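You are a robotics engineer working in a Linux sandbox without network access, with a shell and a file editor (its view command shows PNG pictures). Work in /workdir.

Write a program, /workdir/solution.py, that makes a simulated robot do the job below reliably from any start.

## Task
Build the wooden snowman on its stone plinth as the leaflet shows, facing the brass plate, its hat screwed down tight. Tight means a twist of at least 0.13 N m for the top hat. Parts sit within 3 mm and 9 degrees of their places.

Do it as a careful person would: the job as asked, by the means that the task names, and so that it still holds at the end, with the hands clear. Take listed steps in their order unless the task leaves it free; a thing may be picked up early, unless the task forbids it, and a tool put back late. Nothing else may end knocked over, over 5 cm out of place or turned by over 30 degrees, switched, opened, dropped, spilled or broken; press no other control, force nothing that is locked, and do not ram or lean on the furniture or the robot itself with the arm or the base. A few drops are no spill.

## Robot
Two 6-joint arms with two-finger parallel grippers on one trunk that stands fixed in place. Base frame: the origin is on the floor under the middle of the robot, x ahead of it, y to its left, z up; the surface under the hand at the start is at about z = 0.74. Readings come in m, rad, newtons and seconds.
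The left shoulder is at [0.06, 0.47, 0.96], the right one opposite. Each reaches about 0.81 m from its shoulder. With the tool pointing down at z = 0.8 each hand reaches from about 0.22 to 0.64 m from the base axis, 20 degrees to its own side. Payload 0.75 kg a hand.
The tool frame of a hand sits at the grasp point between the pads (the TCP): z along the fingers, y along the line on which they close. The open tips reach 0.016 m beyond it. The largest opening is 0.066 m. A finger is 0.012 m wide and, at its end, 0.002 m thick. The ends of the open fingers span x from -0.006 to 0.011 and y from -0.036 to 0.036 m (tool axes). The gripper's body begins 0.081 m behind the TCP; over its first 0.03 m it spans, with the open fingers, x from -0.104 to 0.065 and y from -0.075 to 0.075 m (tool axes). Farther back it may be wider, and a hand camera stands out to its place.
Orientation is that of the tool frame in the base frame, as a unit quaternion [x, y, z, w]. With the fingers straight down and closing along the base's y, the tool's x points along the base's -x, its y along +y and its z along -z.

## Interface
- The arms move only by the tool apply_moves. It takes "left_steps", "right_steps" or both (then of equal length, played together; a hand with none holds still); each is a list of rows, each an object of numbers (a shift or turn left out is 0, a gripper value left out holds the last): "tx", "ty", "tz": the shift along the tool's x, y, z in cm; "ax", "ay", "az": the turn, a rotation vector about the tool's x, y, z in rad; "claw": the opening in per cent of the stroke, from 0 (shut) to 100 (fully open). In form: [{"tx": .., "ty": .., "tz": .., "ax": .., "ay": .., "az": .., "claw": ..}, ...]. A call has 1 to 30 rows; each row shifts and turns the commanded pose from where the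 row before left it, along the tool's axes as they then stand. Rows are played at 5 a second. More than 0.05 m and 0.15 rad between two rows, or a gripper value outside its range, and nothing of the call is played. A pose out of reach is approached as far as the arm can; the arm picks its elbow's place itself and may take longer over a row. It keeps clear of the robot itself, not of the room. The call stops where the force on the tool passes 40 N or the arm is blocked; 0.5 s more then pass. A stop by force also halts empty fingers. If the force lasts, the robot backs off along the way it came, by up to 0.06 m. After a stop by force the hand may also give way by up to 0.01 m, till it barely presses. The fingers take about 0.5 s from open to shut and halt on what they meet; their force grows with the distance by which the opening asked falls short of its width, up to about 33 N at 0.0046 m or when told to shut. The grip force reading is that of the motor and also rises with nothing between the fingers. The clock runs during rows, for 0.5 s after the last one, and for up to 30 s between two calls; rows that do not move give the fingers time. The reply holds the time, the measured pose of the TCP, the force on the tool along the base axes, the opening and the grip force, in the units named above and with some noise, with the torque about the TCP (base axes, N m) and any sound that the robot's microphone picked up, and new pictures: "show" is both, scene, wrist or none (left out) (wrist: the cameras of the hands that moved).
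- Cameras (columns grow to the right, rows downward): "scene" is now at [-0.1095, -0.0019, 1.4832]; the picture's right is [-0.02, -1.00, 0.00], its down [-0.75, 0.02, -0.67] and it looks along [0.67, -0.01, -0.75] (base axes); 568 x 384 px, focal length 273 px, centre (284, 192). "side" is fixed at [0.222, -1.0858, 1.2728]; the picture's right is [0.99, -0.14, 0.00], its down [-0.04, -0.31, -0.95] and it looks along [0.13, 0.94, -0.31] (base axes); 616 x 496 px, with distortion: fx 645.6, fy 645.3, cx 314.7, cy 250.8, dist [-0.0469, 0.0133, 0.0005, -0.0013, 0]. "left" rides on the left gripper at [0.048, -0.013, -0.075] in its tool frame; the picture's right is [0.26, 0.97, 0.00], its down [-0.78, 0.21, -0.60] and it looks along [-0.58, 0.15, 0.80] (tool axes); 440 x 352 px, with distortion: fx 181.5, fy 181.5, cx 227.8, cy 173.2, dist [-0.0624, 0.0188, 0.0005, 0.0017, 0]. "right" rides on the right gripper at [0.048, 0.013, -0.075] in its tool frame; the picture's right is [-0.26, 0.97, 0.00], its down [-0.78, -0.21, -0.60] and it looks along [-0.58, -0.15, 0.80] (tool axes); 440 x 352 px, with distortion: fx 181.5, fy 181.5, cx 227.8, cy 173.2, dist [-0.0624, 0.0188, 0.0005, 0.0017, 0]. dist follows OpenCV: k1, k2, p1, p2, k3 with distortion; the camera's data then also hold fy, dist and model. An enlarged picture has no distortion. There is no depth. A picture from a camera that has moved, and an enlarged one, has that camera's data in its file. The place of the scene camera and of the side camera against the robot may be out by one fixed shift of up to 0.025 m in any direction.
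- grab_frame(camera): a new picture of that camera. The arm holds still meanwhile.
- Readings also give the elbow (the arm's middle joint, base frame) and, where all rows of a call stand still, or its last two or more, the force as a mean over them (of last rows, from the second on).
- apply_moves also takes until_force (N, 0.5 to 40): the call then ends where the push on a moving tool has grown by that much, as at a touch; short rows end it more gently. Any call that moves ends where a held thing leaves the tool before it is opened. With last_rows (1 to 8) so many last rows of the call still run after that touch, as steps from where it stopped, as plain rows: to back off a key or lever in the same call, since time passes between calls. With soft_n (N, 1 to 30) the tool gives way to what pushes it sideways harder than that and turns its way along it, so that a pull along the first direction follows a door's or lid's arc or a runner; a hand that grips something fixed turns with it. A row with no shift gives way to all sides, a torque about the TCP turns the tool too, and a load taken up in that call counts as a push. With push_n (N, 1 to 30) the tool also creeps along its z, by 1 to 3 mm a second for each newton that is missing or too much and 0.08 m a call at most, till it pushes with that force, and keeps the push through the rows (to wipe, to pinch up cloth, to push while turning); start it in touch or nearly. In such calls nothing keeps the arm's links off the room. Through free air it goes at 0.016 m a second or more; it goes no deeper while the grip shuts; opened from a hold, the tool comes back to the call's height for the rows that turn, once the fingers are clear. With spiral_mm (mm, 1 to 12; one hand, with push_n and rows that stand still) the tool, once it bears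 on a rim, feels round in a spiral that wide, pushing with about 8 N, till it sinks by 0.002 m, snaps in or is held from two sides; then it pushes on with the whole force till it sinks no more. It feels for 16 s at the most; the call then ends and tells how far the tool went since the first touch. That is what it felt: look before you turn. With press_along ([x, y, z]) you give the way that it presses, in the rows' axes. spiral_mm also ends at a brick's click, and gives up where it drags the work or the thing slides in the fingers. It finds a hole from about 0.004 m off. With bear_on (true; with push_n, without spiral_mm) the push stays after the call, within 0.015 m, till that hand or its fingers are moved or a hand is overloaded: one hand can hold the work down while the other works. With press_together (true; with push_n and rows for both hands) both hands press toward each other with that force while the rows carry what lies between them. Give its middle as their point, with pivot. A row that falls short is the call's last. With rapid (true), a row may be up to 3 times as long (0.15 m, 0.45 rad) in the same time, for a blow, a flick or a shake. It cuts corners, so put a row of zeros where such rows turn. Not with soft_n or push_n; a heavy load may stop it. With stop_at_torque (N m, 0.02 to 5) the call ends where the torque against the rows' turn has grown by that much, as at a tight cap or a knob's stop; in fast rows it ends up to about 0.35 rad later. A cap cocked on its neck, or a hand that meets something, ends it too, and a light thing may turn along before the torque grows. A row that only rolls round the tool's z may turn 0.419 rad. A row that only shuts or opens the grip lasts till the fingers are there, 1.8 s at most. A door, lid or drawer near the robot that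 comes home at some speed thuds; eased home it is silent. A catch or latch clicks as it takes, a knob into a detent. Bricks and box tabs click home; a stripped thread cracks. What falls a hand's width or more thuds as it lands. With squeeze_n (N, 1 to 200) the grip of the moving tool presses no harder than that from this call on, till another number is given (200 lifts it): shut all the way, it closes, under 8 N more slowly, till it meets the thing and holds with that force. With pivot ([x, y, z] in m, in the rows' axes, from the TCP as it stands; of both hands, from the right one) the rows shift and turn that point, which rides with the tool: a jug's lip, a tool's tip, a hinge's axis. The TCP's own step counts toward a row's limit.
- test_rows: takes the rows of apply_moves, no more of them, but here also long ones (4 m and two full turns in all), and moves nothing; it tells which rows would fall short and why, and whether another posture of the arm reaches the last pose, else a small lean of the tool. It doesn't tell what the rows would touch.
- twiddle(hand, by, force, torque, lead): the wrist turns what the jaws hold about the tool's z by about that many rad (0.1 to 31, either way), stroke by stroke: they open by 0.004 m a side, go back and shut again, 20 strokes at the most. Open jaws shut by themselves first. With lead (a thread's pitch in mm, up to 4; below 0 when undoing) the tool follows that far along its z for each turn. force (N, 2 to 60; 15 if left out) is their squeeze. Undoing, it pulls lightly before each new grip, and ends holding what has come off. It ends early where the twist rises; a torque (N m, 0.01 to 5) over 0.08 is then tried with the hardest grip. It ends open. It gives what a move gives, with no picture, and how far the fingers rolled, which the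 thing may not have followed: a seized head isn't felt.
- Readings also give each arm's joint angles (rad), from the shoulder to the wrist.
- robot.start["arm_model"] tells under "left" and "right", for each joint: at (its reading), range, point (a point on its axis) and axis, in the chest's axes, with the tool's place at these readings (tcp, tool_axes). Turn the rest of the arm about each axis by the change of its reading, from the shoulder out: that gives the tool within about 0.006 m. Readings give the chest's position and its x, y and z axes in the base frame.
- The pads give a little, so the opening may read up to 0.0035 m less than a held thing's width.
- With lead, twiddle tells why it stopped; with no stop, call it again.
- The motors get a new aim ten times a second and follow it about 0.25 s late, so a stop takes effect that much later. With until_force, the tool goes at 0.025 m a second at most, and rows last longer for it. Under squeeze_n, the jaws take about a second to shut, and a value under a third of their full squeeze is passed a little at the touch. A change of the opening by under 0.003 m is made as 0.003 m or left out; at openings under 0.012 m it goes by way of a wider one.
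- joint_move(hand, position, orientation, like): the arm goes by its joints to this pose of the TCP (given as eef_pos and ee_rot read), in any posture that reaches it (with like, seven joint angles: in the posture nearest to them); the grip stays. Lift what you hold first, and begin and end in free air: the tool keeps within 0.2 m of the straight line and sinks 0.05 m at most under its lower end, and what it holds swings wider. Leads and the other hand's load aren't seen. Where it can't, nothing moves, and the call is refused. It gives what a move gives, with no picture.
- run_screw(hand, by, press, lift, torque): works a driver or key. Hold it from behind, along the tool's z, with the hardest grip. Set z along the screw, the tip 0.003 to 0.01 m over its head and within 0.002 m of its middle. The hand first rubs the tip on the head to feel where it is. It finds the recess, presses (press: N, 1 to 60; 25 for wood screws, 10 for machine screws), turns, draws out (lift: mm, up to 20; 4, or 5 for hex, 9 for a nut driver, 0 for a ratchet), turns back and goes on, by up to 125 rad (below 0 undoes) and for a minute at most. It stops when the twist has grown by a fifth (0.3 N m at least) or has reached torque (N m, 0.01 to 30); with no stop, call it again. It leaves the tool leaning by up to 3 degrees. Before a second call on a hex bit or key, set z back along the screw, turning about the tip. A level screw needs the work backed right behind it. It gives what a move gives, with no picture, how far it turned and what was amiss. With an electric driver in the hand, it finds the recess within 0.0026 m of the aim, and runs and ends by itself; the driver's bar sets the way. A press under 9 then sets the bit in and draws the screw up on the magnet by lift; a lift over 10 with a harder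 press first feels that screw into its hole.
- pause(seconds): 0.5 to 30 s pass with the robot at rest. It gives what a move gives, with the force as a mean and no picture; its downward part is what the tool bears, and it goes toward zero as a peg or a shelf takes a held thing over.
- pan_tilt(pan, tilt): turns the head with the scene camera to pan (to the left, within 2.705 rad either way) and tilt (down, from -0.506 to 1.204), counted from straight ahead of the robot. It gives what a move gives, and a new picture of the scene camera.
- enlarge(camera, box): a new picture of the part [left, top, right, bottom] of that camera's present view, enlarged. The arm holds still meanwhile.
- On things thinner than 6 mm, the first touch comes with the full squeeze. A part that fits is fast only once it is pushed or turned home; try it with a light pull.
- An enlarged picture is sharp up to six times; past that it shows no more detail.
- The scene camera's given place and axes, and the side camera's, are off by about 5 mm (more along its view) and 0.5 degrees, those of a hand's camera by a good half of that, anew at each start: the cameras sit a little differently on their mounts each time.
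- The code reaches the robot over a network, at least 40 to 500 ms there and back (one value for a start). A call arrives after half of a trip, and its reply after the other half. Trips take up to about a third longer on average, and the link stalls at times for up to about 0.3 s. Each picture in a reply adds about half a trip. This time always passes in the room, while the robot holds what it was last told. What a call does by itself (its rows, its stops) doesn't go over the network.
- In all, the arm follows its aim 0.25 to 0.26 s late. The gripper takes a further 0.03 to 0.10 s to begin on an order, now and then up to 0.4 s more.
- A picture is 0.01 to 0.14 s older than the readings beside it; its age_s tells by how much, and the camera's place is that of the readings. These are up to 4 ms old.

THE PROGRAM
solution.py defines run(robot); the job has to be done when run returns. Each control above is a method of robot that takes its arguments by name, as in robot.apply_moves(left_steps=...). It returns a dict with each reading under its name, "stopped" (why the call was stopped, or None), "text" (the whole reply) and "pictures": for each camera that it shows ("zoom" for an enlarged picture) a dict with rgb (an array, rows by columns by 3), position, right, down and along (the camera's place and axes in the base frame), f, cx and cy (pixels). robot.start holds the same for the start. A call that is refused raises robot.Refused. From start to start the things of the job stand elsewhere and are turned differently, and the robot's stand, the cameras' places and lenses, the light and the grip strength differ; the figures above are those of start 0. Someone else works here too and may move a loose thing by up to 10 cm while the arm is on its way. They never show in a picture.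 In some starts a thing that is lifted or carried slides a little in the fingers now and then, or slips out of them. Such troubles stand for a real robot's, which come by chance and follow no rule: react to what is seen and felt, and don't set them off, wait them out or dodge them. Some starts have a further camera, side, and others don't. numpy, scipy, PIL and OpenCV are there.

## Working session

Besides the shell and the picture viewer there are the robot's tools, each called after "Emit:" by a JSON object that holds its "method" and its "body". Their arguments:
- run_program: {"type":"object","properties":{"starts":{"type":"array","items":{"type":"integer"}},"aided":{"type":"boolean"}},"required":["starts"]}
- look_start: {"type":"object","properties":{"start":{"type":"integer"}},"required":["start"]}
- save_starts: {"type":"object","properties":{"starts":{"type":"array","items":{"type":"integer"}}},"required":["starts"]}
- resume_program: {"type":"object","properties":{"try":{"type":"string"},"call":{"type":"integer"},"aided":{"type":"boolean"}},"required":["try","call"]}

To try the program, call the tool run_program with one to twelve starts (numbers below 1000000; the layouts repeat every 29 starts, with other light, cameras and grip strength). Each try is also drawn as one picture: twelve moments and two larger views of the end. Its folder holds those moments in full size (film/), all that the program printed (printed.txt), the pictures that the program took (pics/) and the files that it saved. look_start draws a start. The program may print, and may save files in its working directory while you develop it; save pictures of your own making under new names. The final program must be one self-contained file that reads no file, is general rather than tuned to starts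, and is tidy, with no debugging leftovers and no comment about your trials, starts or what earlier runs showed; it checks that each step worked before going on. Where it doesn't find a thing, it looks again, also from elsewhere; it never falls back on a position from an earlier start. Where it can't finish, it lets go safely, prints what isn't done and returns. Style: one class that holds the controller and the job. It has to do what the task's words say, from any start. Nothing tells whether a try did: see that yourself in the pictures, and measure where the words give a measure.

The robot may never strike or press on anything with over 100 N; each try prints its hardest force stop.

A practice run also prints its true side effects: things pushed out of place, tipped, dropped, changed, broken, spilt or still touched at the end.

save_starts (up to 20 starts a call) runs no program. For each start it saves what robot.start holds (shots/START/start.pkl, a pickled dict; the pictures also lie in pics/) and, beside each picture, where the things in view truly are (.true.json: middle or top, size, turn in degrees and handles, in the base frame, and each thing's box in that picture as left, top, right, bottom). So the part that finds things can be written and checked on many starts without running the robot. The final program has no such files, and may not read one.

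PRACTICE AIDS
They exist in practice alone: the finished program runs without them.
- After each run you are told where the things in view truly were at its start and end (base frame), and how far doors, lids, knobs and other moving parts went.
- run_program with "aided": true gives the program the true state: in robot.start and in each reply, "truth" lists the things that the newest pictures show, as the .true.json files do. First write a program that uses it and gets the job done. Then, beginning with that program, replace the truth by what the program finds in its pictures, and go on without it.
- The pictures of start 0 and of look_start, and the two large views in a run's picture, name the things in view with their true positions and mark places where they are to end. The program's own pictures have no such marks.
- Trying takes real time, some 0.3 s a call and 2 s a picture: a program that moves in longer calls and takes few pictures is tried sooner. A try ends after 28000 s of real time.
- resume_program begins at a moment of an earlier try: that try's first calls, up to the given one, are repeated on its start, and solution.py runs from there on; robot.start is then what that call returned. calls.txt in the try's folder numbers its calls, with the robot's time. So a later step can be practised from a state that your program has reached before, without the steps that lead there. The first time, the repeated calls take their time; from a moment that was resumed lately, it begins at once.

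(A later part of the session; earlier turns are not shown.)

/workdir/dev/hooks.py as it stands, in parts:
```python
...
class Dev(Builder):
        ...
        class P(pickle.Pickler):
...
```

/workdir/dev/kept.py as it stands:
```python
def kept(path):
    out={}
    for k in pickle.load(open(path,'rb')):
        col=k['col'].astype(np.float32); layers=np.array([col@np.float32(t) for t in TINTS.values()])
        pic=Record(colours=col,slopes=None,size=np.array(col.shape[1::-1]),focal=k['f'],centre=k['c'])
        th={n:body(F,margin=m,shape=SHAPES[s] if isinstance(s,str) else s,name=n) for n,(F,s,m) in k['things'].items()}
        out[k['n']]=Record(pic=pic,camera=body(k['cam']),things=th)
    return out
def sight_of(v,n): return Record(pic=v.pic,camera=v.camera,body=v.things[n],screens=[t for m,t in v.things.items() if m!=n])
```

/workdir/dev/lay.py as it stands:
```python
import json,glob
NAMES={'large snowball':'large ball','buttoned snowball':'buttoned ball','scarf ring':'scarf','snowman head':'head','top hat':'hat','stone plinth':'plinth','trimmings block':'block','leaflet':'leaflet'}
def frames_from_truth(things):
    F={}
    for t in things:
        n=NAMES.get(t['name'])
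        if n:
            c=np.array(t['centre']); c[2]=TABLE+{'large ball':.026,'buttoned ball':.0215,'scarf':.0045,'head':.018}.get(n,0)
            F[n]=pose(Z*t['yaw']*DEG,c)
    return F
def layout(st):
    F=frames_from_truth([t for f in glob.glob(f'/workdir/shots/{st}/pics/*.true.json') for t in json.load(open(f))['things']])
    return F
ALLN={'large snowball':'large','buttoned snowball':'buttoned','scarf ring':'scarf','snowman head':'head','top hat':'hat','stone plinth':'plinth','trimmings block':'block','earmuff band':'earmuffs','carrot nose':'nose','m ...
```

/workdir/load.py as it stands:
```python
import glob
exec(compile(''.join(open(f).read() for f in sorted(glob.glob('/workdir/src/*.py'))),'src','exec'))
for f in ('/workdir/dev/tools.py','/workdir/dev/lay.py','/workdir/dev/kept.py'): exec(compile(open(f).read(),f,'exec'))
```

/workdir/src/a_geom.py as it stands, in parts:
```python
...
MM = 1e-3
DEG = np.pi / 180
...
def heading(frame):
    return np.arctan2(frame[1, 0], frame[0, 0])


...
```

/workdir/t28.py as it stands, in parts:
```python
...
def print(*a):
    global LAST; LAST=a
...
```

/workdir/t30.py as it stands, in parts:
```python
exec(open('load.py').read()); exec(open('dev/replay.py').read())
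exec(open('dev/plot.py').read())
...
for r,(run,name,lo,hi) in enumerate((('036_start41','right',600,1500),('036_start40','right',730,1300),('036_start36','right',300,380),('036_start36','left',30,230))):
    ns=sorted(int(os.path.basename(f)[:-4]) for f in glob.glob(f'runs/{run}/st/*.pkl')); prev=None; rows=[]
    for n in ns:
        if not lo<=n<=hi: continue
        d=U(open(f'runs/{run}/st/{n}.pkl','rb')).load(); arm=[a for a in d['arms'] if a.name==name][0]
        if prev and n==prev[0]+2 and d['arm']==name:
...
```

```bash
cd /workdir; awk '/===== hat/{f=1} /===== broom/{exit} f' runs/036_start36/log.txt | grep -v -e "joints off" -e refind | sed 's/\(plinth[^ ]*\).*\(hat[^ ]*\).*\[/\1 \2 [/' | sed -n '25,175p' | cut -c1-130
```

```text
  [235 c575] plinth:38/0.97 hat:146/0.80 [-0.01 -0.02  0.01 -0.07  0.09  0.06]
steer 16.5 [ 0.1  -0.07 -0.1   0.21 -1.45 16.39] [0. 0.] -85.2
  [236 c577] plinth:36/0.97 hat:150/0.83 [ 0.01  0.01  0.01  0.09 -0.21 -0.11]
steer 16.5 [-0.14 -0.06 -0.12  0.54 -0.56 16.52] [0. 0.] -85.2
  [237 c579] plinth:37/1.00 hat:150/0.81 [-0.   -0.02 -0.01 -0.    0.11 -0.1 ]
steer 11.5 [-0.1  -0.29 -0.18  1.1  -0.24 12.72] [0. 0.] -85.1
  [238 c581] plinth:36/0.97 hat:149/0.82 [ 0.    0.01  0.03  0.08 -0.18  0.19]
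steer 8.5 [-0.11 -0.24 -0.21  1.13 -0.25  9.79] [0. 0.] -85.1
  [239 c584] plinth:34/0.94 hat:162/0.78 [-0.01 -0.    0.01  0.04  0.05  0.01]
steer 3.5 [-0.18  0.4  -0.17  0.05 -0.03  4.22] [0. 0.] -85.2
  [240 c587] plinth:35/1.00 hat:187/0.87 [ 0.01 -0.06 -0.01 -0.18 -0.04 -0.38]
left [-0.01  0.27 -0.18  0.02 -0.02  4.19]
MISFIT hat [-0.01  0.27 -0.    0.02 -0.02  0.  ]
STROKE 2.345340473738939 left 0.0 5.497787143782138
  [241 c590] plinth:99/0.71 hat:59/0.81 [-0.04 -0.01 -0.    0.06  0.35 -0.18]
approach [ 0.74  0.3  -0.43  2.03  1.14  1.25]
  [242 c592] plinth:102/0.77 hat:75/0.91 [-0.75 -0.14  0.18 -1.34  0.73 -0.93]
  [243 c594] plinth:99/0.80 hat:81/0.88 [-0.1  -0.01 -0.03  0.12 -0.44 -0.11]
  [244 c596] plinth:92/0.85 hat:83/0.88 [-0.04 -0.06 -0.01  0.02  0.12  0.3 ]
take off 2 [-0.11  0.06 -0.04] [0.65 0.22 0.32]
width 0.0288 0.0305
   twist 0.08150227633659407 0.08150227633659407
   twist 0.06801452922672516 0.07475840278165961
   twist 0.0460817702123445 0.06801452922672516
   twist 0.07918190790651022 0.07359821856661769
  [245 c605] plinth:100/0.85 hat:78/0.91 [-0.01 -0.03 -0.03 -0.06 -0.   -0.03]
hat [ 0.01  0.09 -0.   -0.09 -0.03  4.6 ]
  [246 c607] plinth:99/0.87 hat:80/0.90 [ 0.05 -0.09 -0.04  0.25 -0.01 -0.91]
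  [247 c609] plinth:96/0.83 hat:82/0.88 [-0.    0.02  0.01  0.08 -0.02  0.  ]
take off 2 [-0.05  0.01 -0.07] [ 0.87 -0.27 -0.24]
width 0.029 0.0305
   twist 0.04698846552894788 0.06801452922672516
   twist 0.03202204823174392 0.05750149737783652
   twist 0.0479827788971953 0.0479827788971953
   twist 0.07345037815480039 0.057998654061960225
  [248 c618] plinth:103/0.83 hat:76/0.91 [-0.    0.01 -0.01 -0.05 -0.   -0.05]
hat [-0.01  0.12 -0.   -0.11 -0.01  4.43]
take off 0 [-0.03 -0.47 -0.27] [0.84 0.5  0.3 ]
width 0.0292 0.0305
   twist 0.025057985166222378 0.0479827788971953
   twist 0.052277873637812125 0.050130326267503716
   twist 0.05572860099734445 0.052277873637812125
   twist 0.10168625442460796 0.05400323731757829
  [249 c627] plinth:102/0.84 hat:78/0.90 [ 0.05 -0.03 -0.01 -0.13 -0.17 -0.73]
hat [-0.02  0.14 -0.   -0.11  0.01  3.81]
  [250 c629] plinth:97/0.79 hat:80/0.86 [ 0.02  0.02  0.03  0.28 -0.09 -0.23]
take off 1 [-0.    0.06 -0.46] [-0.37  0.11 -0.87]
width 0.0288 0.0305
   twist 0.033363074626647775 0.052277873637812125
   twist 0.06016203542642488 0.05400323731757829
   twist 0.03256262290207556 0.052277873637812125
   twist 0.002724934008775921 0.050130326267503716
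  [251 c638] plinth:99/0.86 hat:88/0.89 [-0.    0.01 -0.01 -0.1   0.05  0.25]
hat [ 0.01  0.2  -0.   -0.1   0.03  3.09]
  [252 c640] plinth:98/0.78 hat:80/0.90 [-0.03  0.04  0.09 -0.13  0.14 -0.11]
  [253 c640] plinth:99/0.79 hat:80/0.90 [-0.03  0.04  0.09 -0.13  0.14 -0.11]
take off 1 [ 0.11 -0.05 -0.29] [-0.14 -0.02  0.04]
width 0.0292 0.0305
   twist 0.07227298461422757 0.052277873637812125
   twist 0.04509330628272277 0.050130326267503716
   twist 0.11584471408241862 0.052277873637812125
   twist 0.2112495450588679 0.05400323731757829
   rise 0.07405348886625783
   rise 0.0967340561502441
   rise 0.06596855117419323
   rise 0.07355420720909876
   rise 0.08759390940021532
   rise 0.12672894362347753
   rise 0.12637650017988133
   rise 0.17065717780747602
   rise 0.06745822022784104
   rise 0.027831931226442563
  [254 c690] plinth:102/0.75 hat:84/0.88 [ 0.   -0.03 -0.02  0.01  0.14  0.08]
hat [ 0.03  0.25 -0.   -0.12  0.08  2.28]
  [255 c692] plinth:96/0.81 hat:79/0.91 [ 0.13  0.13 -0.96 -0.85 -3.17 -0.19]
take off 1 [ 0.03  0.06 -0.48] [-0.5  -0.26 -0.47]
width 0.0294 0.0305
   twist 0.13442997105371537 0.05572860099734445
  REPLY 695 apply_moves time: 1058.3 | left_eef_pos: [0.4257, 0.0709, 0.9418] | left_ee_rot: [0.07, 0.997, 0.019, -0.01] | left_fo
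Starting afresh: the left arm was stopped: stopped in row 8 (left hand): the held thing left the tool; the commanded pose is now t
  [256 c708] plinth:332/0.93 block:378/0.97 leafle:36/1.00 [-0.05 -0.05 -0.09 -0.03  0.19  0.41]
MISFIT hat [ 0.03  0.27 -0.   -0.13  0.08  0.  ]
STROKE 2.699079397502442 left 10.000000000000012 2.356194490192345
  [257 c711] plinth:94/0.91 hat:75/0.93 [-0.05 -0.05 -0.09 -0.03  0.19  0.41]
approach [ 0.51 -0.1  -0.77 -3.56  0.02  1.7 ]
  [258 c713] plinth:98/0.86 hat:84/0.88 [-0.11 -0.18  0.67  3.48 -0.45 -0.21]
  [259 c715] plinth:88/0.74 hat:93/0.87 [ 0.02 -0.05  0.01 -0.04  0.04 -0.13]
  [260 c717] plinth:85/0.87 hat:97/0.88 [-0.01 -0.03  0.08  0.25 -0.12  0.5 ]
  [261 c719] plinth:88/0.82 hat:95/0.89 [ 0.02 -0.03 -0.02 -0.13  0.14 -0.08]
  [262 c721] plinth:86/0.78 hat:93/0.88 [ 0.01 -0.01 -0.    0.13 -0.1   0.04]
take off 3 [0.34 0.1  0.03] [ 0.38 -0.52  1.3 ]
width 0.029 0.0305
   twist 0.14823502707108205 0.1
   twist 0.08040678757070172 0.1
  [263 c727] plinth:90/0.79 hat:95/0.86 [ 0.04  0.01  0.02  0.12 -0.13 -0.01]
hat [-0.06  0.01 -0.   -0.16  0.14  1.13]
  [264 c729] plinth:89/0.83 hat:94/0.88 [ 0.02 -0.05  0.03 -0.17  0.33  0.01]
take off 1 [-0.52  0.03 -0.02] [ 0.16  0.32 -0.86]
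width 0.0288 0.0305
   twist 0.10937932120056983 0.1
   twist 0.03664215991115 0.09489305438563578
  [265 c735] plinth:92/0.83 hat:99/0.87 [ 0.01 -0.01 -0.    0.   -0.03  0.03]
hat [-0.1  -0.02 -0.   -0.17  0.18  1.03]
  [266 c737] plinth:89/0.84 hat:92/0.86 [0.   0.   0.04 0.02 0.07 0.2 ]
  [267 c739] plinth:95/0.75 hat:93/0.85 [ 0.01  0.    0.02  0.23 -0.04 -0.08]
take off 2 [-0.12  0.1  -0.17] [-0.92  0.32 -0.95]
width 0.0288 0.0305
   twist 0.09690801671400687 0.09690801671400687
   twist 0.16992416092990528 0.1
  [268 c745] plinth:87/0.85 hat:101/0.84 [-0.   -0.01 -0.02 -0.21  0.05  0.14]
hat [-0.07 -0.04 -0.   -0.15  0.22  0.88]
  [269 c747] plinth:94/0.81 hat:95/0.85 [-0.02 -0.01  0.   -0.01  0.03  0.23]
  [270 c749] plinth:89/0.81 hat:96/0.89 [ 0.01  0.02  0.01  0.1   0.02 -0.33]
take off 2 [-0.12 -0.08  0.01] [-0.87 -0.63  0.07]
width 0.0288 0.0305
   twist 0.04772308827164171 0.09690801671400687
   twist 0.17098447441673528 0.1
   rise 0.11228255107047186
   rise 0.09752806086986718
   rise 0.013258919668954691
  [271 c768] plinth:89/0.80 hat:103/0.84 [ 0.01 -0.    0.01  0.01 -0.06 -0.05]
hat [-0.1  -0.04 -0.   -0.11  0.25  0.66]
  [272 c770] plinth:91/0.82 hat:93/0.86 [-0.04 -0.01 -0.11 -0.11 -0.03  0.47]
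  [273 c772] plinth:90/0.81 hat:93/0.84 [-0.01  0.05  0.03  0.29 -0.06 -0.13]
  [274 c774] plinth:88/0.88 hat:93/0.87 [-0.01  0.    0.01 -0.02 -0.03  0.08]
  [275 c776] plinth:94/0.83 hat:95/0.86 [ 0.   -0.01  0.   -0.08  0.04 -0.16]
take off 3 [-0.71  0.16 -0.17] [0.66 0.22 6.45]
Starting afresh: the fingers do not get around the hat.
  [276 c789] plinth:333/0.95 block:380/0.97 leafle:36/1.00 [ 0.02 -0.01 -0.   -0.14  0.01 -0.3 ]
MISFIT hat [-0.12 -0.02 -0.   -0.09  0.28  0.  ]
STROKE 2.582459456113688 left 4.999999999999992 2.356194490192345
  [277 c792] plinth:104/0.77 hat:72/0.90 [ 0.02 -0.01 -0.   -0.14  0.01 -0.3 ]
approach [-0.   -0.19 -0.22  0.14 -0.15 -1.04]
  [278 c794] plinth:93/0.76 hat:82/0.93 [-0.04  0.    0.2  -0.14  0.1   0.29]
  [279 c796] plinth:101/0.84 hat:86/0.90 [-0.01 -0.03 -0.02  0.01 -0.01 -0.21]
  [280 c798] plinth:100/0.82 hat:91/0.88 [ 0.01 -0.    0.   -0.27 -0.11  0.24]
  [281 c800] plinth:95/0.84 hat:90/0.87 [-0.02  0.05 -0.01  0.31 -0.06  0.3 ]
  [282 c802] plinth:99/0.90 hat:93/0.84 [ 0.    0.    0.   -0.23  0.2  -0.22]
take off 3 [-0.18 -0.02  0.06] [ 0.47  1.41 -0.95]
width 0.029 0.0305
   twist 0.10008166558408708 0.1
   twist 0.17546340701383858 0.1
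   rise -0.0009339347849750823
   rise -0.007973833112713505
  [283 c817] plinth:96/0.85 hat:87/0.89 [ 0.01  0.02 -0.01  0.01 -0.1   0.01]
hat [-0.12 -0.01 -0.   -0.05  0.33  0.5 ]
  [284 c819] plinth:96/0.89 hat:94/0.89 [-0.01  0.08 -0.03  0.36 -0.21  0.44]
  [285 c821] plinth:99/0.90 hat:87/0.90 [-0.01 -0.06  0.   -0.46  0.09 -0.04]
take off 2 [ 0.05  0.21 -0.08] [ 0.53 -0.59  0.72]
width 0.0292 0.0305
   twist 0.1290393883293505 0.1
```

```bash
cd /workdir; awk '/===== hat/{f=1} /===== broom/{exit} f' runs/036_start36/log.txt | grep -v -e "joints off" -e refind -e '^  \[' -e "^width" | awk '/c817/{f=1} {print}' | tail -112 | cut -c1-100 | sed 's/\([0-9]\.[0-9][0-9][0-9]\)[0-9]*/\1/g' | paste -sd'|' | sed 's/|   twist/ t/g; s/|   rise/ r/g' | tr '|' '\n'; grep REPLY runs/036_start36/log.txt | tail -4 | cut -c1-420
```

```text
   rise 0.170 r 0.067 r 0.027
hat [ 0.03  0.25 -0.   -0.12  0.08  2.28]
take off 1 [ 0.03  0.06 -0.48] [-0.5  -0.26 -0.47] t 0.134 0.055
  REPLY 695 apply_moves time: 1058.3 
 left_eef_pos: [0.425, 0.070, 0.941] 
 left_ee_rot: [0.07, 
Starting afresh: the left arm was stopped: stopped in row 8 (left hand): the held thing left the too
MISFIT hat [ 0.03  0.27 -0.   -0.13  0.08  0.  ]
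STROKE 2.699 left 10.000 2.356
approach [ 0.51 -0.1  -0.77 -3.56  0.02  1.7 ]
take off 3 [0.34 0.1  0.03] [ 0.38 -0.52  1.3 ] t 0.148 0.1 t 0.080 0.1
hat [-0.06  0.01 -0.   -0.16  0.14  1.13]
take off 1 [-0.52  0.03 -0.02] [ 0.16  0.32 -0.86] t 0.109 0.1 t 0.036 0.094
hat [-0.1  -0.02 -0.   -0.17  0.18  1.03]
take off 2 [-0.12  0.1  -0.17] [-0.92  0.32 -0.95] t 0.096 0.096 t 0.169 0.1
hat [-0.07 -0.04 -0.   -0.15  0.22  0.88]
take off 2 [-0.12 -0.08  0.01] [-0.87 -0.63  0.07] t 0.047 0.096 t 0.170 0.1 r 0.112 r 0.097 r 0.013
hat [-0.1  -0.04 -0.   -0.11  0.25  0.66]
take off 3 [-0.71  0.16 -0.17] [0.66 0.22 6.45]
Starting afresh: the fingers do not get around the hat.
MISFIT hat [-0.12 -0.02 -0.   -0.09  0.28  0.  ]
STROKE 2.582 left 4.999 2.356
approach [-0.   -0.19 -0.22  0.14 -0.15 -1.04]
take off 3 [-0.18 -0.02  0.06] [ 0.47  1.41 -0.95] t 0.100 0.1 t 0.175 0.1 r -0.000 r -0.007
hat [-0.12 -0.01 -0.   -0.05  0.33  0.5 ]
take off 2 [ 0.05  0.21 -0.08] [ 0.53 -0.59  0.72] t 0.129 0.1 t 0.172 0.1 r 0.047 r 0.098 r 0.101 r 0.096 r 0.134 r 0.148 r 0.151 r 0.180 r -0.010
hat [-0.14  0.02 -0.    0.03  0.34 -0.1 ]
take off 3 [-0.09  0.07 -0.19] [0.58 0.21 1.8 ] t 0.166 0.1 t 0.226 0.1 r 0.082 r 0.023
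hat [-0.16  0.04 -0.    0.08  0.39  0.01]
take off 3 [-0.16  0.14  0.01] [0.07 1.67 0.24] t 0.208 0.1 r 0.096 r -0.018
hat [-0.14  0.08 -0.    0.12  0.41 -0.02]
take off 1 [0.25 0.1  0.05] [0.46 0.16 0.22] t 0.210 0.1 r 0.068 r 0.088 r 0.062 r 0.078 r 0.085 r 0.119 r 0.089 r 0.111 r 0.137 r -0.056
hat [-0.16  0.08 -0.    0.16  0.41 -0.02]
take off 3 [ 0.06 -0.19  0.03] [ 0.15 -0.05  2.23] t 0.193 0.1
  REPLY 968 apply_moves time: 1408.8 
 left_eef_pos: [0.453, 0.092, 0.942] 
 left_ee_rot: [0.711,
Starting afresh: the left arm was stopped: stopped in row 10 (left hand): the force on the tool pass
MISFIT hat [-0.13  0.1  -0.    0.18  0.42  0.  ]
STROKE 2.621 left 4.999 2.356
approach [-0.03  0.05 -0.34  1.99  2.46  1.86]
take off 1 [-0.16 -0.11  0.13] [0.63 0.23 0.48] t 0.237 0.1 r 0.097 r 0.071 r 0.100 r 0.084 r 0.091 r 0.054
hat [-0.16  0.11 -0.    0.2   0.42 -0.09]
take off 3 [-0.07  0.1  -0.06] [ 0.18  0.44 -0.22] t 0.177 0.1 t 0.010 0.1
  REPLY 1028 apply_moves time: 1484.2 
 left_eef_pos: [0.469, 0.11, 0.937] 
 left_ee_rot: [0.72, 0 r -0.057 r -0.059
hat [-0.15  0.13 -0.    0.22  0.43 -0.02]
take off 3 [0.76 2.18 2.77] [ 27.34 -15.59   2.01]
Starting afresh: the fingers do not get around the hat.
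  REPLY 1050 apply_moves time: 1514.3 
 left_eef_pos: [0.49, 0.130, 1.008] 
 left_ee_rot: [-0.151,
Starting afresh: the left arm was stopped: stopped in row 3 (left hand): the force on the tool passe
MISFIT hat [-0.22  0.13 -0.    0.22  0.45  0.  ]
STROKE 2.902 left 10.000 2.094
approach [ 0.03  0.19  0.39  4.42 -1.13  1.4 ]
take off 2 [-0.11 -0.1  -0.03] [-0.32  0.4  -0.92] t 0.246 0.1 r 0.210
MISFIT hat [-0.16  0.16 -0.    0.25  0.44 -0.34]
  REPLY 695 apply_moves time: 1058.3 | left_eef_pos: [0.4257, 0.0709, 0.9418] | left_ee_rot: [0.07, 0.997, 0.019, -0.01] | left_force: [-10.9, 10.4, -4.5] | left_wrist_torque: [-0.16, -0.08, -0.01] | left_grip_width: 0.0008 | left_gripper_force: 0.0 | left_joint angles: [0.834, 0.757, 0.0, 0.799, -0.014, 1.625, 0.693] | left_elbow: [0.228, 0.285, 1.137] | right_eef_pos: [0.3754, -0.4698, 1.1484] | right_ee_rot: [0.0,
  REPLY 968 apply_moves time: 1408.8 | left_eef_pos: [0.4532, 0.0926, 0.9421] | left_ee_rot: [0.711, 0.703, -0.016, 0.005] | left_force: [6.1, -3.6, 5.0] | left_wrist_torque: [-0.4, -0.23, -0.26] | left_grip_width: 0.0264 | left_gripper_force: 16.2 | left_joint angles: [0.754, 0.723, 0.0, 0.859, 0.031, 1.552, -0.829] | left_elbow: [0.2371, 0.304, 1.1451] | right_eef_pos: [0.3754, -0.4698, 1.1484] | right_ee_rot: [0.0
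  REPLY 1028 apply_moves time: 1484.2 | left_eef_pos: [0.4691, 0.11, 0.9377] | left_ee_rot: [0.72, 0.693, -0.003, 0.012] | left_force: [4.6, -1.9, 2.1] | left_mean force: [5.65, 7.19, 8.75] | left_wrist_torque: [0.23, 0.16, -0.02] | left_grip_width: 0.0 | left_gripper_force: 25.7 | left_joint angles: [0.717, 0.709, 0.0, 0.899, 0.009, 1.51, -0.892] | left_elbow: [0.2409, 0.312, 1.149] | right_eef_pos: [0.3754, -0.4698
  REPLY 1050 apply_moves time: 1514.3 | left_eef_pos: [0.49, 0.1307, 1.0085] | left_ee_rot: [-0.151, 0.985, 0.036, 0.076] | left_force: [-19.1, 15.4, -7.4] | left_wrist_torque: [0.21, 0.2, 0.0] | left_grip_width: 0.0578 | left_gripper_force: 0.1 | left_joint angles: [0.726, 0.735, 0.0, 0.627, -0.164, 1.737, 0.998] | left_elbow: [0.243, 0.3069, 1.1431] | right_eef_pos: [0.3755, -0.4697, 1.1484] | right_ee_rot: [0.0, 0
```

```bash
cd /workdir; awk '/===== hat/{f=1} /===== broom/{exit} f' runs/036_start40/log.txt | grep -v -e "joints off" -e refind -e '^  \[' -e "^width" -e steer -e "take off" | cut -c1-100 | sed 's/\([0-9]\.[0-9][0-9][0-9]\)[0-9]*/\1/g' | paste -sd'|' | sed 's/|   twist/ t/g; s/|   rise/ r/g' | tr '|' '\n'; echo; awk '/===== hat/{f=1} /===== tree/{exit} f' runs/036_start41/log.txt | grep -v -e "joints off" -e refind -e '^  \[' -e "^width" -e steer -e "take off" | cut -c1-100 | sed 's/\([0-9]\.[0-9][0-9][0-9]\)[0-9]*/\1/g' | paste -sd'|' | sed 's/|   twist/ t/g; s/|   rise/ r/g' | tr '|' '\n'
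```

```text
===== hat c 396 t 
inspect hat [0.   0.   0.   0.32 0.34 0.  ] 4.503
PLAN hat 3.663 right 35.000 0.030
approach [-0.54 -0.18 -0.15 -0.19  1.64  1.26]
in hand [-0.16  0.08 -0.    0.53 -0.21  0.35] 0.029
PLACE 0 8 0.852
left [-0.47  0.35  0.49  0.01  0.01  5.29]
MISFIT hat [-0.47  0.35  0.    0.01  0.01  0.79]
STROKE 3.709 left 14.999 1.570
approach [-0.62  0.21  0.11  1.38  0.96  1.09] t 0.018 0.03
hat [-0.34  0.49  0.    0.09 -0.    4.48] t -0.006 0.03
hat [-0.18  0.58  0.    0.16 -0.03  4.01] t -0.100 0.03
hat [ 0.05  0.67  0.    0.29 -0.04  3.46] t -0.017 0.03
hat [ 0.11  0.66  0.    0.32 -0.05  3.21] t 0.017 0.03
hat [ 0.16  0.62  0.    0.37 -0.07  3.03] t -0.050 0.03
hat [ 0.16  0.61  0.    0.39 -0.07  2.75] t 0.009 0.03
hat [ 0.16  0.56  0.    0.43 -0.1   2.47] t -0.036 0.03
hat [ 0.18  0.51  0.    0.45 -0.1   2.19] t -0.035 0.03
hat [ 0.17  0.47  0.    0.48 -0.09  1.99] t 0.002 0.03
hat [ 0.15  0.44  0.    0.5  -0.09  1.79] t 0.006 0.03
hat [ 0.17  0.44  0.    0.5  -0.1   1.66] t 0.022 0.03
hat [ 0.19  0.44  0.    0.52 -0.09  1.37] t -0.025 0.03
hat [ 0.17  0.41  0.    0.54 -0.08  1.17] t -0.030 0.03
hat [ 0.17  0.4   0.    0.57 -0.08  0.93] t -0.015 0.03
hat [ 0.16  0.41  0.    0.59 -0.08  0.7 ] t 0.006 0.03 r -0.071 r 0.010
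hat [ 0.16  0.41  0.    0.59 -0.07  0.43] t -0.035 0.03 r -0.006 r -0.005
hat [ 0.19  0.41  0.    0.6  -0.07  0.21] t -0.081 0.03 r -0.005 r -0.034
hat [ 0.18  0.41  0.    0.61 -0.07 -0.03] t -0.005 0.03 r -0.044 r -0.036
hat [ 0.22  0.37  0.    0.62 -0.1  -0.28] t 0.277 0.03 r 0.139 r 0.117 r 0.117 r 0.104 r 0.166 r 0.155 r 0.140 r 0.147 r 0.150 r 0.107
hat [ 0.26  0.29  0.    0.6  -0.18 -0.29] t 0.266 0.03 r 0.178 r 0.204
MISFIT hat [ 0.3   0.2   0.    0.51 -0.23  0.1 ]

===== hat c 368 t 
inspect hat [ 0.    0.   -0.01  0.72 -0.22  0.  ] 4.650
PLAN hat 0.406 left 4.999 0.030
approach [-0.09  0.25  0.08  2.52 -0.21  0.62]
in hand [-0.55 -0.3  -0.04  1.01 -0.39  0.42] 0.028
PLACE 0 0 0.375
left [ 0.28  0.28 -0.45  0.16 -0.09  4.58]
MISFIT hat [ 0.28  0.28 -0.    0.16 -0.09  0.08]
STROKE 0.571 left 0.0 5.497
approach [ 0.21  0.05 -0.06  1.17  0.27 -1.2 ] t -0.021 0.03 t 0.046 0.03 t 0.015 0.03 t 0.050 0.030
hat [ 0.34  0.38 -0.    0.15 -0.12  3.55] t 0.018 0.03 t 0.022 0.03 t 0.109 0.03 t 0.015 0.03
hat [ 0.29  0.39 -0.    0.14 -0.1   2.72] t 0.069 0.03 t 0.029 0.03 t 0.064 0.03 t 0.002 0.03
hat [ 0.21  0.38 -0.    0.12 -0.08  1.9 ] t 0.091 0.03 t 0.087 0.037 t 0.031 0.031 t 0.063 0.038
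hat [ 0.13  0.39 -0.    0.09 -0.02  1.1 ] t 0.034 0.034 t 0.082 0.040 t 0.035 0.035 t 0.119 0.040
hat [ 0.06  0.41 -0.    0.11  0.01  0.02] t 0.171 0.046 r 0.102 r 0.150 r 0.212
MISFIT hat [ 0.03  0.4  -0.    0.16 -0.02  0.16]
```

```bash
cd /workdir; cat > t31.py <<'E'
exec(open('load.py').read()); exec(open('dev/replay.py').read())
class U(pickle.Unpickler):
    def persistent_load(u,i): return None
run=sys.argv[1]; lo,hi=map(int,sys.argv[2:4]); last=None
for n in sorted(int(os.path.basename(f)[:-4]) for f in glob.glob(f'runs/{run}/st/*.pkl')):
    if lo<=n<=hi:
        d=U(open(f'runs/{run}/st/{n}.pkl','rb')).load(); P=d['things']['plinth'].frame; arm=[a for a in d['arms'] if a.name==d['arm']][0]
        v=np.r_[P[:2,3]/MM,heading(P)/DEG]
        if last is None or np.abs(v-last).max()>1: print(n,v,arm.error/np.repeat([DEG,MM],[6,3])); last=v
E
python3 t31.py 036_start36 30 1100; sed -n '/^96[0-9] \|^97[0-2] /p' runs/036_start36/calls.txt | cut -c1-200; grep REPLY runs/036_start36/log.txt | sed -n 3p | cut -c400-
```

```text
34 [423.04  72.14 -84.72] [-0.41  0.01 -0.41  0.91 -0.67  1.22 -3.63 -1.13 -0.12]
257 [424.12  72.34 -84.65] [ 0.6  -0.15  0.43 -1.87  0.55 -1.61  4.89  0.57  0.84]
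307 [423.26  71.32 -84.99] [ 0.62 -0.19  0.52 -1.91  0.32 -1.33  4.54 -0.76  1.33]
711 [434.88  79.19 -95.24] [-1.62  0.01 -0.29  1.62 -0.85  0.8  -9.32 -6.19  2.01]
1041 [ 442.97   80.63 -103.81] [ -0.67   0.09  -0.37   1.54  -0.46   0.56 -10.68  -6.45   1.06]
1047 [ 443.99   80.85 -104.17] [ -0.65   0.17  -0.39   1.3   -0.61   0.68 -11.56  -6.71   0.31]
1064 [ 447.13   83.2  -103.9 ] [ -0.65   0.17  -0.39   1.31  -0.61   0.67 -11.54  -6.68   0.31]
960 1398.3 s apply_moves
961 1398.4 s enlarge
962 1399.8 s apply_moves
963 1399.9 s enlarge
964 1401.2 s apply_moves
965 1401.4 s enlarge
966 1403.5 s apply_moves
967 1406.2 s apply_moves
968 1408.8 s apply_moves
969 1410.3 s apply_moves
970 1412.3 s apply_moves
971 1417.7 s apply_moves
972 1418.6 s joint_move
 | right_ee_rot: [0.001, 0.99, -0.001, 0.138]
```

```bash
cd /workdir; wc -l src/*.py dev/*.py; cat mk.sh; cat src/g_builder.py
```

```text
    76 src/a_geom.py
   176 src/b_shapes.py
   149 src/c_parts.py
   299 src/d_fit.py
    75 src/e_arm.py
    68 src/f_plan.py
   177 src/g_builder.py
   121 src/h_see.py
    95 src/h_tsurvey.py
   189 src/i_plan.py
   228 src/j_hands.py
   142 src/k_job.py
    57 dev/base.py
    36 dev/ctl.py
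    22 dev/e1.py
     5 dev/e10.py
    16 dev/e11.py
    16 dev/e2.py
    14 dev/e3.py
    24 dev/e4.py
    11 dev/e5.py
     5 dev/e6.py
    12 dev/e7.py
     9 dev/e8.py
    31 dev/e9.py
     7 dev/ed.py
     5 dev/full.py
    71 dev/hooks.py
     9 dev/kept.py
    14 dev/lay.py
    10 dev/mos.py
    11 dev/plot.py
    16 dev/rect.py
    36 dev/replay.py
    82 dev/tools.py
  2314 total
#!/bin/bash
cd /workdir; if [ -z "$1" ]; then cat src/*.py > solution.py; else cat src/*.py dev/hooks.py dev/$1.py > solution.py; fi; python3 -c "import ast;ast.parse(open('/workdir/solution.py').read())"


# ---------------------------------------------------------------- the controller and the job

PARKED = np.array([0, -.3, 1.6, 0, 1.55, 0])
FIRM, CLUTCH, LIGHT = 200, 17, 5
REGRIP, TIGHT = 5.0, .2
ON_TABLE, IN_FINGERS = doubt(5 * Z, (6, 6, 0)), doubt((.7, 7, .7), (3.5, .2, 3.5))
GRIPPED = doubt(1, (.5, .2, .5))
IN_HOLE, SEATED = doubt((2, 2, 6), (.4, .4, 5)), doubt((1.5, 1.5, 6), .5)
ON_THREAD = doubt((.5, .5, 0), (.2, .2, 2))
POKES = np.array([(0, 0), (1.1, 0), (-1.1, 0), (2.2, 0), (-2.2, 0), (.6, .9), (-.6, -.9), (.6, -.9), (-.6, .9),
                  (3.3, 0), (-3.3, 0), (1.7, .9), (-1.7, -.9), (1.7, -.9), (-1.7, .9)]) * MM


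class Trouble(Exception):
    """A step did not work."""


class Builder:
    def __init__(self, robot):
        self.robot = robot
        self.things, self.head, self.bare = {}, None, np.zeros((0, 3))
        self.tight = self.shaken = False
        self.arms = [self.new_arm(name, side) for name, side in SIDES.items()]
        self.note(robot.start)
        for name in ('plinth', 'block', 'leaflet', *PARTS):
            self.add(name)

    def new_arm(self, name, side):
        """An arm's state. `error` is what its readings lack: six joint angles and a shift of its base."""
        start = self.robot.start
        joints = read_joints(start, name)
        hand = body(tool_at(side, joints))
        lens = picture(start['pictures'][name])
        camera = body(inverse(hand.frame) @ lens.told, parent=hand)
        return Record(name=name, side=side, hand=hand, camera=camera, lens=lens, fingers=body(np.eye(4), parent=hand, margin=1.5 * MM),
                      command=joints, lags=np.zeros((3, 6)), error=np.zeros(9), held=None, place=None, joints=joints,
                      spread=np.diag(np.array([.012, .015, .015, .045, .045, .045, .014, .014, .01]) ** 2))

    # ------------------------------------------------------------ readings and motion

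    def note(self, reply):
        for arm in self.arms:
            joints = read_joints(reply, arm.name)
            way = np.linalg.norm(joints - arm.joints)
            arm.spread = arm.spread + way * np.diag(np.r_[[.004] * 6, [.001] * 3] ** 2)
            arm.joints, arm.width = joints, reply[arm.name + '_grip_width']
            arm.torque = np.dot(reply[arm.name + '_wrist_torque'], tool_at(arm.side, joints)[:3, 2])
            arm.hand.frame = self.true_tool(arm, joints)
        return reply

    def true_tool(self, arm, joints):
        return shift(arm.error[6:]) @ tool_at(arm.side, joints + arm.error[:6])

    def solve(self, arm, tools):
        joints = joints_for(arm.side, shift(-arm.error[6:]) @ tools) - arm.error[:6]
        if not within(joints).all():
            raise Trouble(f'a pose is out of the {arm.name} arm\'s reach')
        return joints

    def play(self, arm, path, **options):
        """Takes the joints along a path, aiming past it by as much as each joint sags and sticks.
        Gives the way that each joint last turned."""
        here, ways, rows = arm.joints, np.zeros(6, int), []
        for joints in path:
            turning = np.abs(joints - here) > .0007
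            ways, here = np.where(turning, np.sign(joints - here), ways).astype(int), np.where(turning, joints, here)
            sag, play = sticking(arm.side, here)
            command = here + sag + ways * play + arm.lags[ways, range(6)]
            step = twist(tool_at(arm.side, arm.command), tool_at(arm.side, command))
            parts = 1 + int(max(np.linalg.norm(step[:3]) / .145, np.linalg.norm(step[3:]) / .048))
            for share in np.linspace(arm.command, command, parts + 1)[1:]:
                step = twist(tool_at(arm.side, arm.command), tool_at(arm.side, share)) * (1, 1, 1, 100, 100, 100)
                rows.append(dict(zip(('ax', 'ay', 'az', 'tx', 'ty', 'tz'), step.tolist())))
                arm.command = share
        rows.append({})
        for first in range(0, len(rows), 30):
            reply = self.note(self.robot.apply_moves(**{arm.name + '_steps': rows[first:first + 30]}, **options))
            if reply['stopped']:
                arm.command = arm.joints + sticking(arm.side, arm.joints)[0] / 2
                raise Trouble(f'the {arm.name} arm was stopped: {reply["stopped"]}')
        return ways

    def follow(self, arm, path):
        """Plays a path through free air and learns from its end how far the joints lag each way."""
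        ways = self.play(arm, path)
        if np.abs(arm.joints - path[-1]).max() > .08:
            raise Trouble(f'the {arm.name} arm fell short')
        arm.lags[ways, range(6)] += np.abs(ways) * np.clip((path[-1] - arm.joints) * .3, -.003, .003)

    def line(self, arm, tool, pace=12 * MM):
        """The joints' path along a straight line to a tool pose, easing off at its end."""
        start = arm.hand.frame
        step = twist(start, tool)
        count = int(np.ceil(max(np.linalg.norm(step[3:]) / pace, np.linalg.norm(step[:3]) / .06, 1e-3) * 1.5))
        shares = np.sin(np.linspace(0, np.pi / 2, count + 1)[1:])
        return self.solve(arm, np.array([moved(start, step * share) for share in shares]))

    def glide(self, arm, tool, pace=12 * MM):
        self.follow(arm, self.line(arm, tool, pace))

    def known(self):
        return [thing for thing in self.things.values() if not any(item.lost for item in lineage(thing))]

    def solids(self, but=None):
        return TRUNK + [s for thing in self.known() if thing is not but for s in solids_at(thing.shape, world(thing))]

    def room(self, arm, joints, solids):
        """How much room the hand, the forearm and a held part have at some joint angles."""
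        frames = shift(arm.error[6:]) @ chain(arm.side, joints + arm.error[:6])[0]
        finger = FINGER_SKIN[::2] + Y * arm.width / 2
        points = [finger, finger * (1, -1, 1), PALM_SKIN]
        if arm.held:
            points.append(carry(arm.held.frame, arm.held.skin))
        points = carry(frames[-1], np.vstack(points))
        forearm = np.linspace(frames[2, :3, 3], frames[3, :3, 3], 8)[2:]
        return min(gaps(points, solids, .04).min(), points[:, 2].min() - TABLE, gaps(forearm, solids, .09).min() - .05)

    def roomy(self, arm, tool, need):
        """Whether the hand can take a pose and has so much room there."""
        joints = joints_for(arm.side, tool) - arm.error[:6]
        return strain(arm.side, tool) < np.inf and self.room(arm, joints, self.solids(but=arm.held)) > need

    def spaced(self, arm, corners):
        """A path through joint angles, in steps that fit into rows."""
        path = []
        for start, end in zip(corners, corners[1:]):
            tools = [tool_at(arm.side, joints) for joints in np.linspace(start, end, 7)]
            steps = np.array([twist(*pair) for pair in zip(tools, tools[1:])])
            count = 6 * max(np.linalg.norm(steps[:, 3:], axis=1).max() / .03, np.linalg.norm(steps[:, :3], axis=1).max() / .11)
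            path += list(np.linspace(start, end, 2 + int(max(count, np.abs(end - start).max() / .12)))[1:])
        return path

    def travel(self, arm, goal):
        """Goes to the joint angles by a way that keeps clear of all things."""
        start, solids = arm.joints, self.solids(but=arm.held)
        ends = [(tool_at(arm.side, joints)[:3, 3], self.room(arm, joints, solids)) for joints in (start, goal)]

        def clear(joints):
            place = tool_at(arm.side, joints)[:3, 3]
            need = min(.03, *(.7 * room - MM + .15 * np.linalg.norm(place - end) for end, room in ends))
            return self.room(arm, joints, solids) >= need

        def raised(joints, height):
            higher = joints_for(arm.side, shift(Z * height) @ tool_at(arm.side, joints))
            straight = np.abs(higher - joints).max() < 1 and higher[2] > min(joints[2], .8) and within(higher)
            return higher if straight else joints - (0, height / .45, 0, 0, 0, 0)

        heights = sorted(itertools.product((0, .04, .08, .14, .22), repeat=2), key=sum)
        detours = [[raised(start, first), raised(goal, second)] for first, second in heights]
        chance = np.random.default_rng(0)
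        for count in range(150):
            drawn_in = [np.where((0, 1, 1, 0, 0, 0), PARKED, joints) for joints in (start, goal)] * (count % 2)
            corners = [raised(start, chance.uniform(0, .15)), *drawn_in, raised(goal, chance.uniform(0, .15))]
            detours.append(np.clip(corners + chance.normal(0, count / 1000, (len(corners), 6)), *(LIMITS.T + [[.1], [-.1]])))
        for detour in detours:
            path = self.spaced(arm, [start, *detour, goal])
            halves = [(first + second) / 2 for first, second in zip([start] + path, path)]
            if all(map(clear, path)) and all(map(clear, halves)):
                return self.follow(arm, path[:-1] + [path[-1] + (path[-2] - path[-1]) * share for share in (.4, .1, 0)])
        raise Trouble(f'no clear way for the {arm.name} arm')

    def park(self, arm):
        """Takes an arm out of the way, and there ties its commanded pose to a known one again."""
        if np.abs(arm.joints - PARKED).max() > .1:
            self.travel(arm, PARKED)
            tool = tool_at(arm.side, PARKED)
            self.note(self.robot.joint_move(hand=arm.name, position=tool[:3, 3].tolist(),
                                            orientation=Rotation.from_matrix(tool[:3, :3]).as_quat().tolist(),
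                                            like=np.insert(PARKED, 2, 0).tolist()))
            arm.command, arm.lags = PARKED, np.zeros((3, 6))

    def claw(self, arm, width, squeeze=FIRM):
        rows = [{'claw': float(np.clip(100 * width / WIDEST, 0, 100))}, {}]
        self.note(self.robot.apply_moves(**{arm.name + '_steps': rows}, squeeze_n=squeeze))
```

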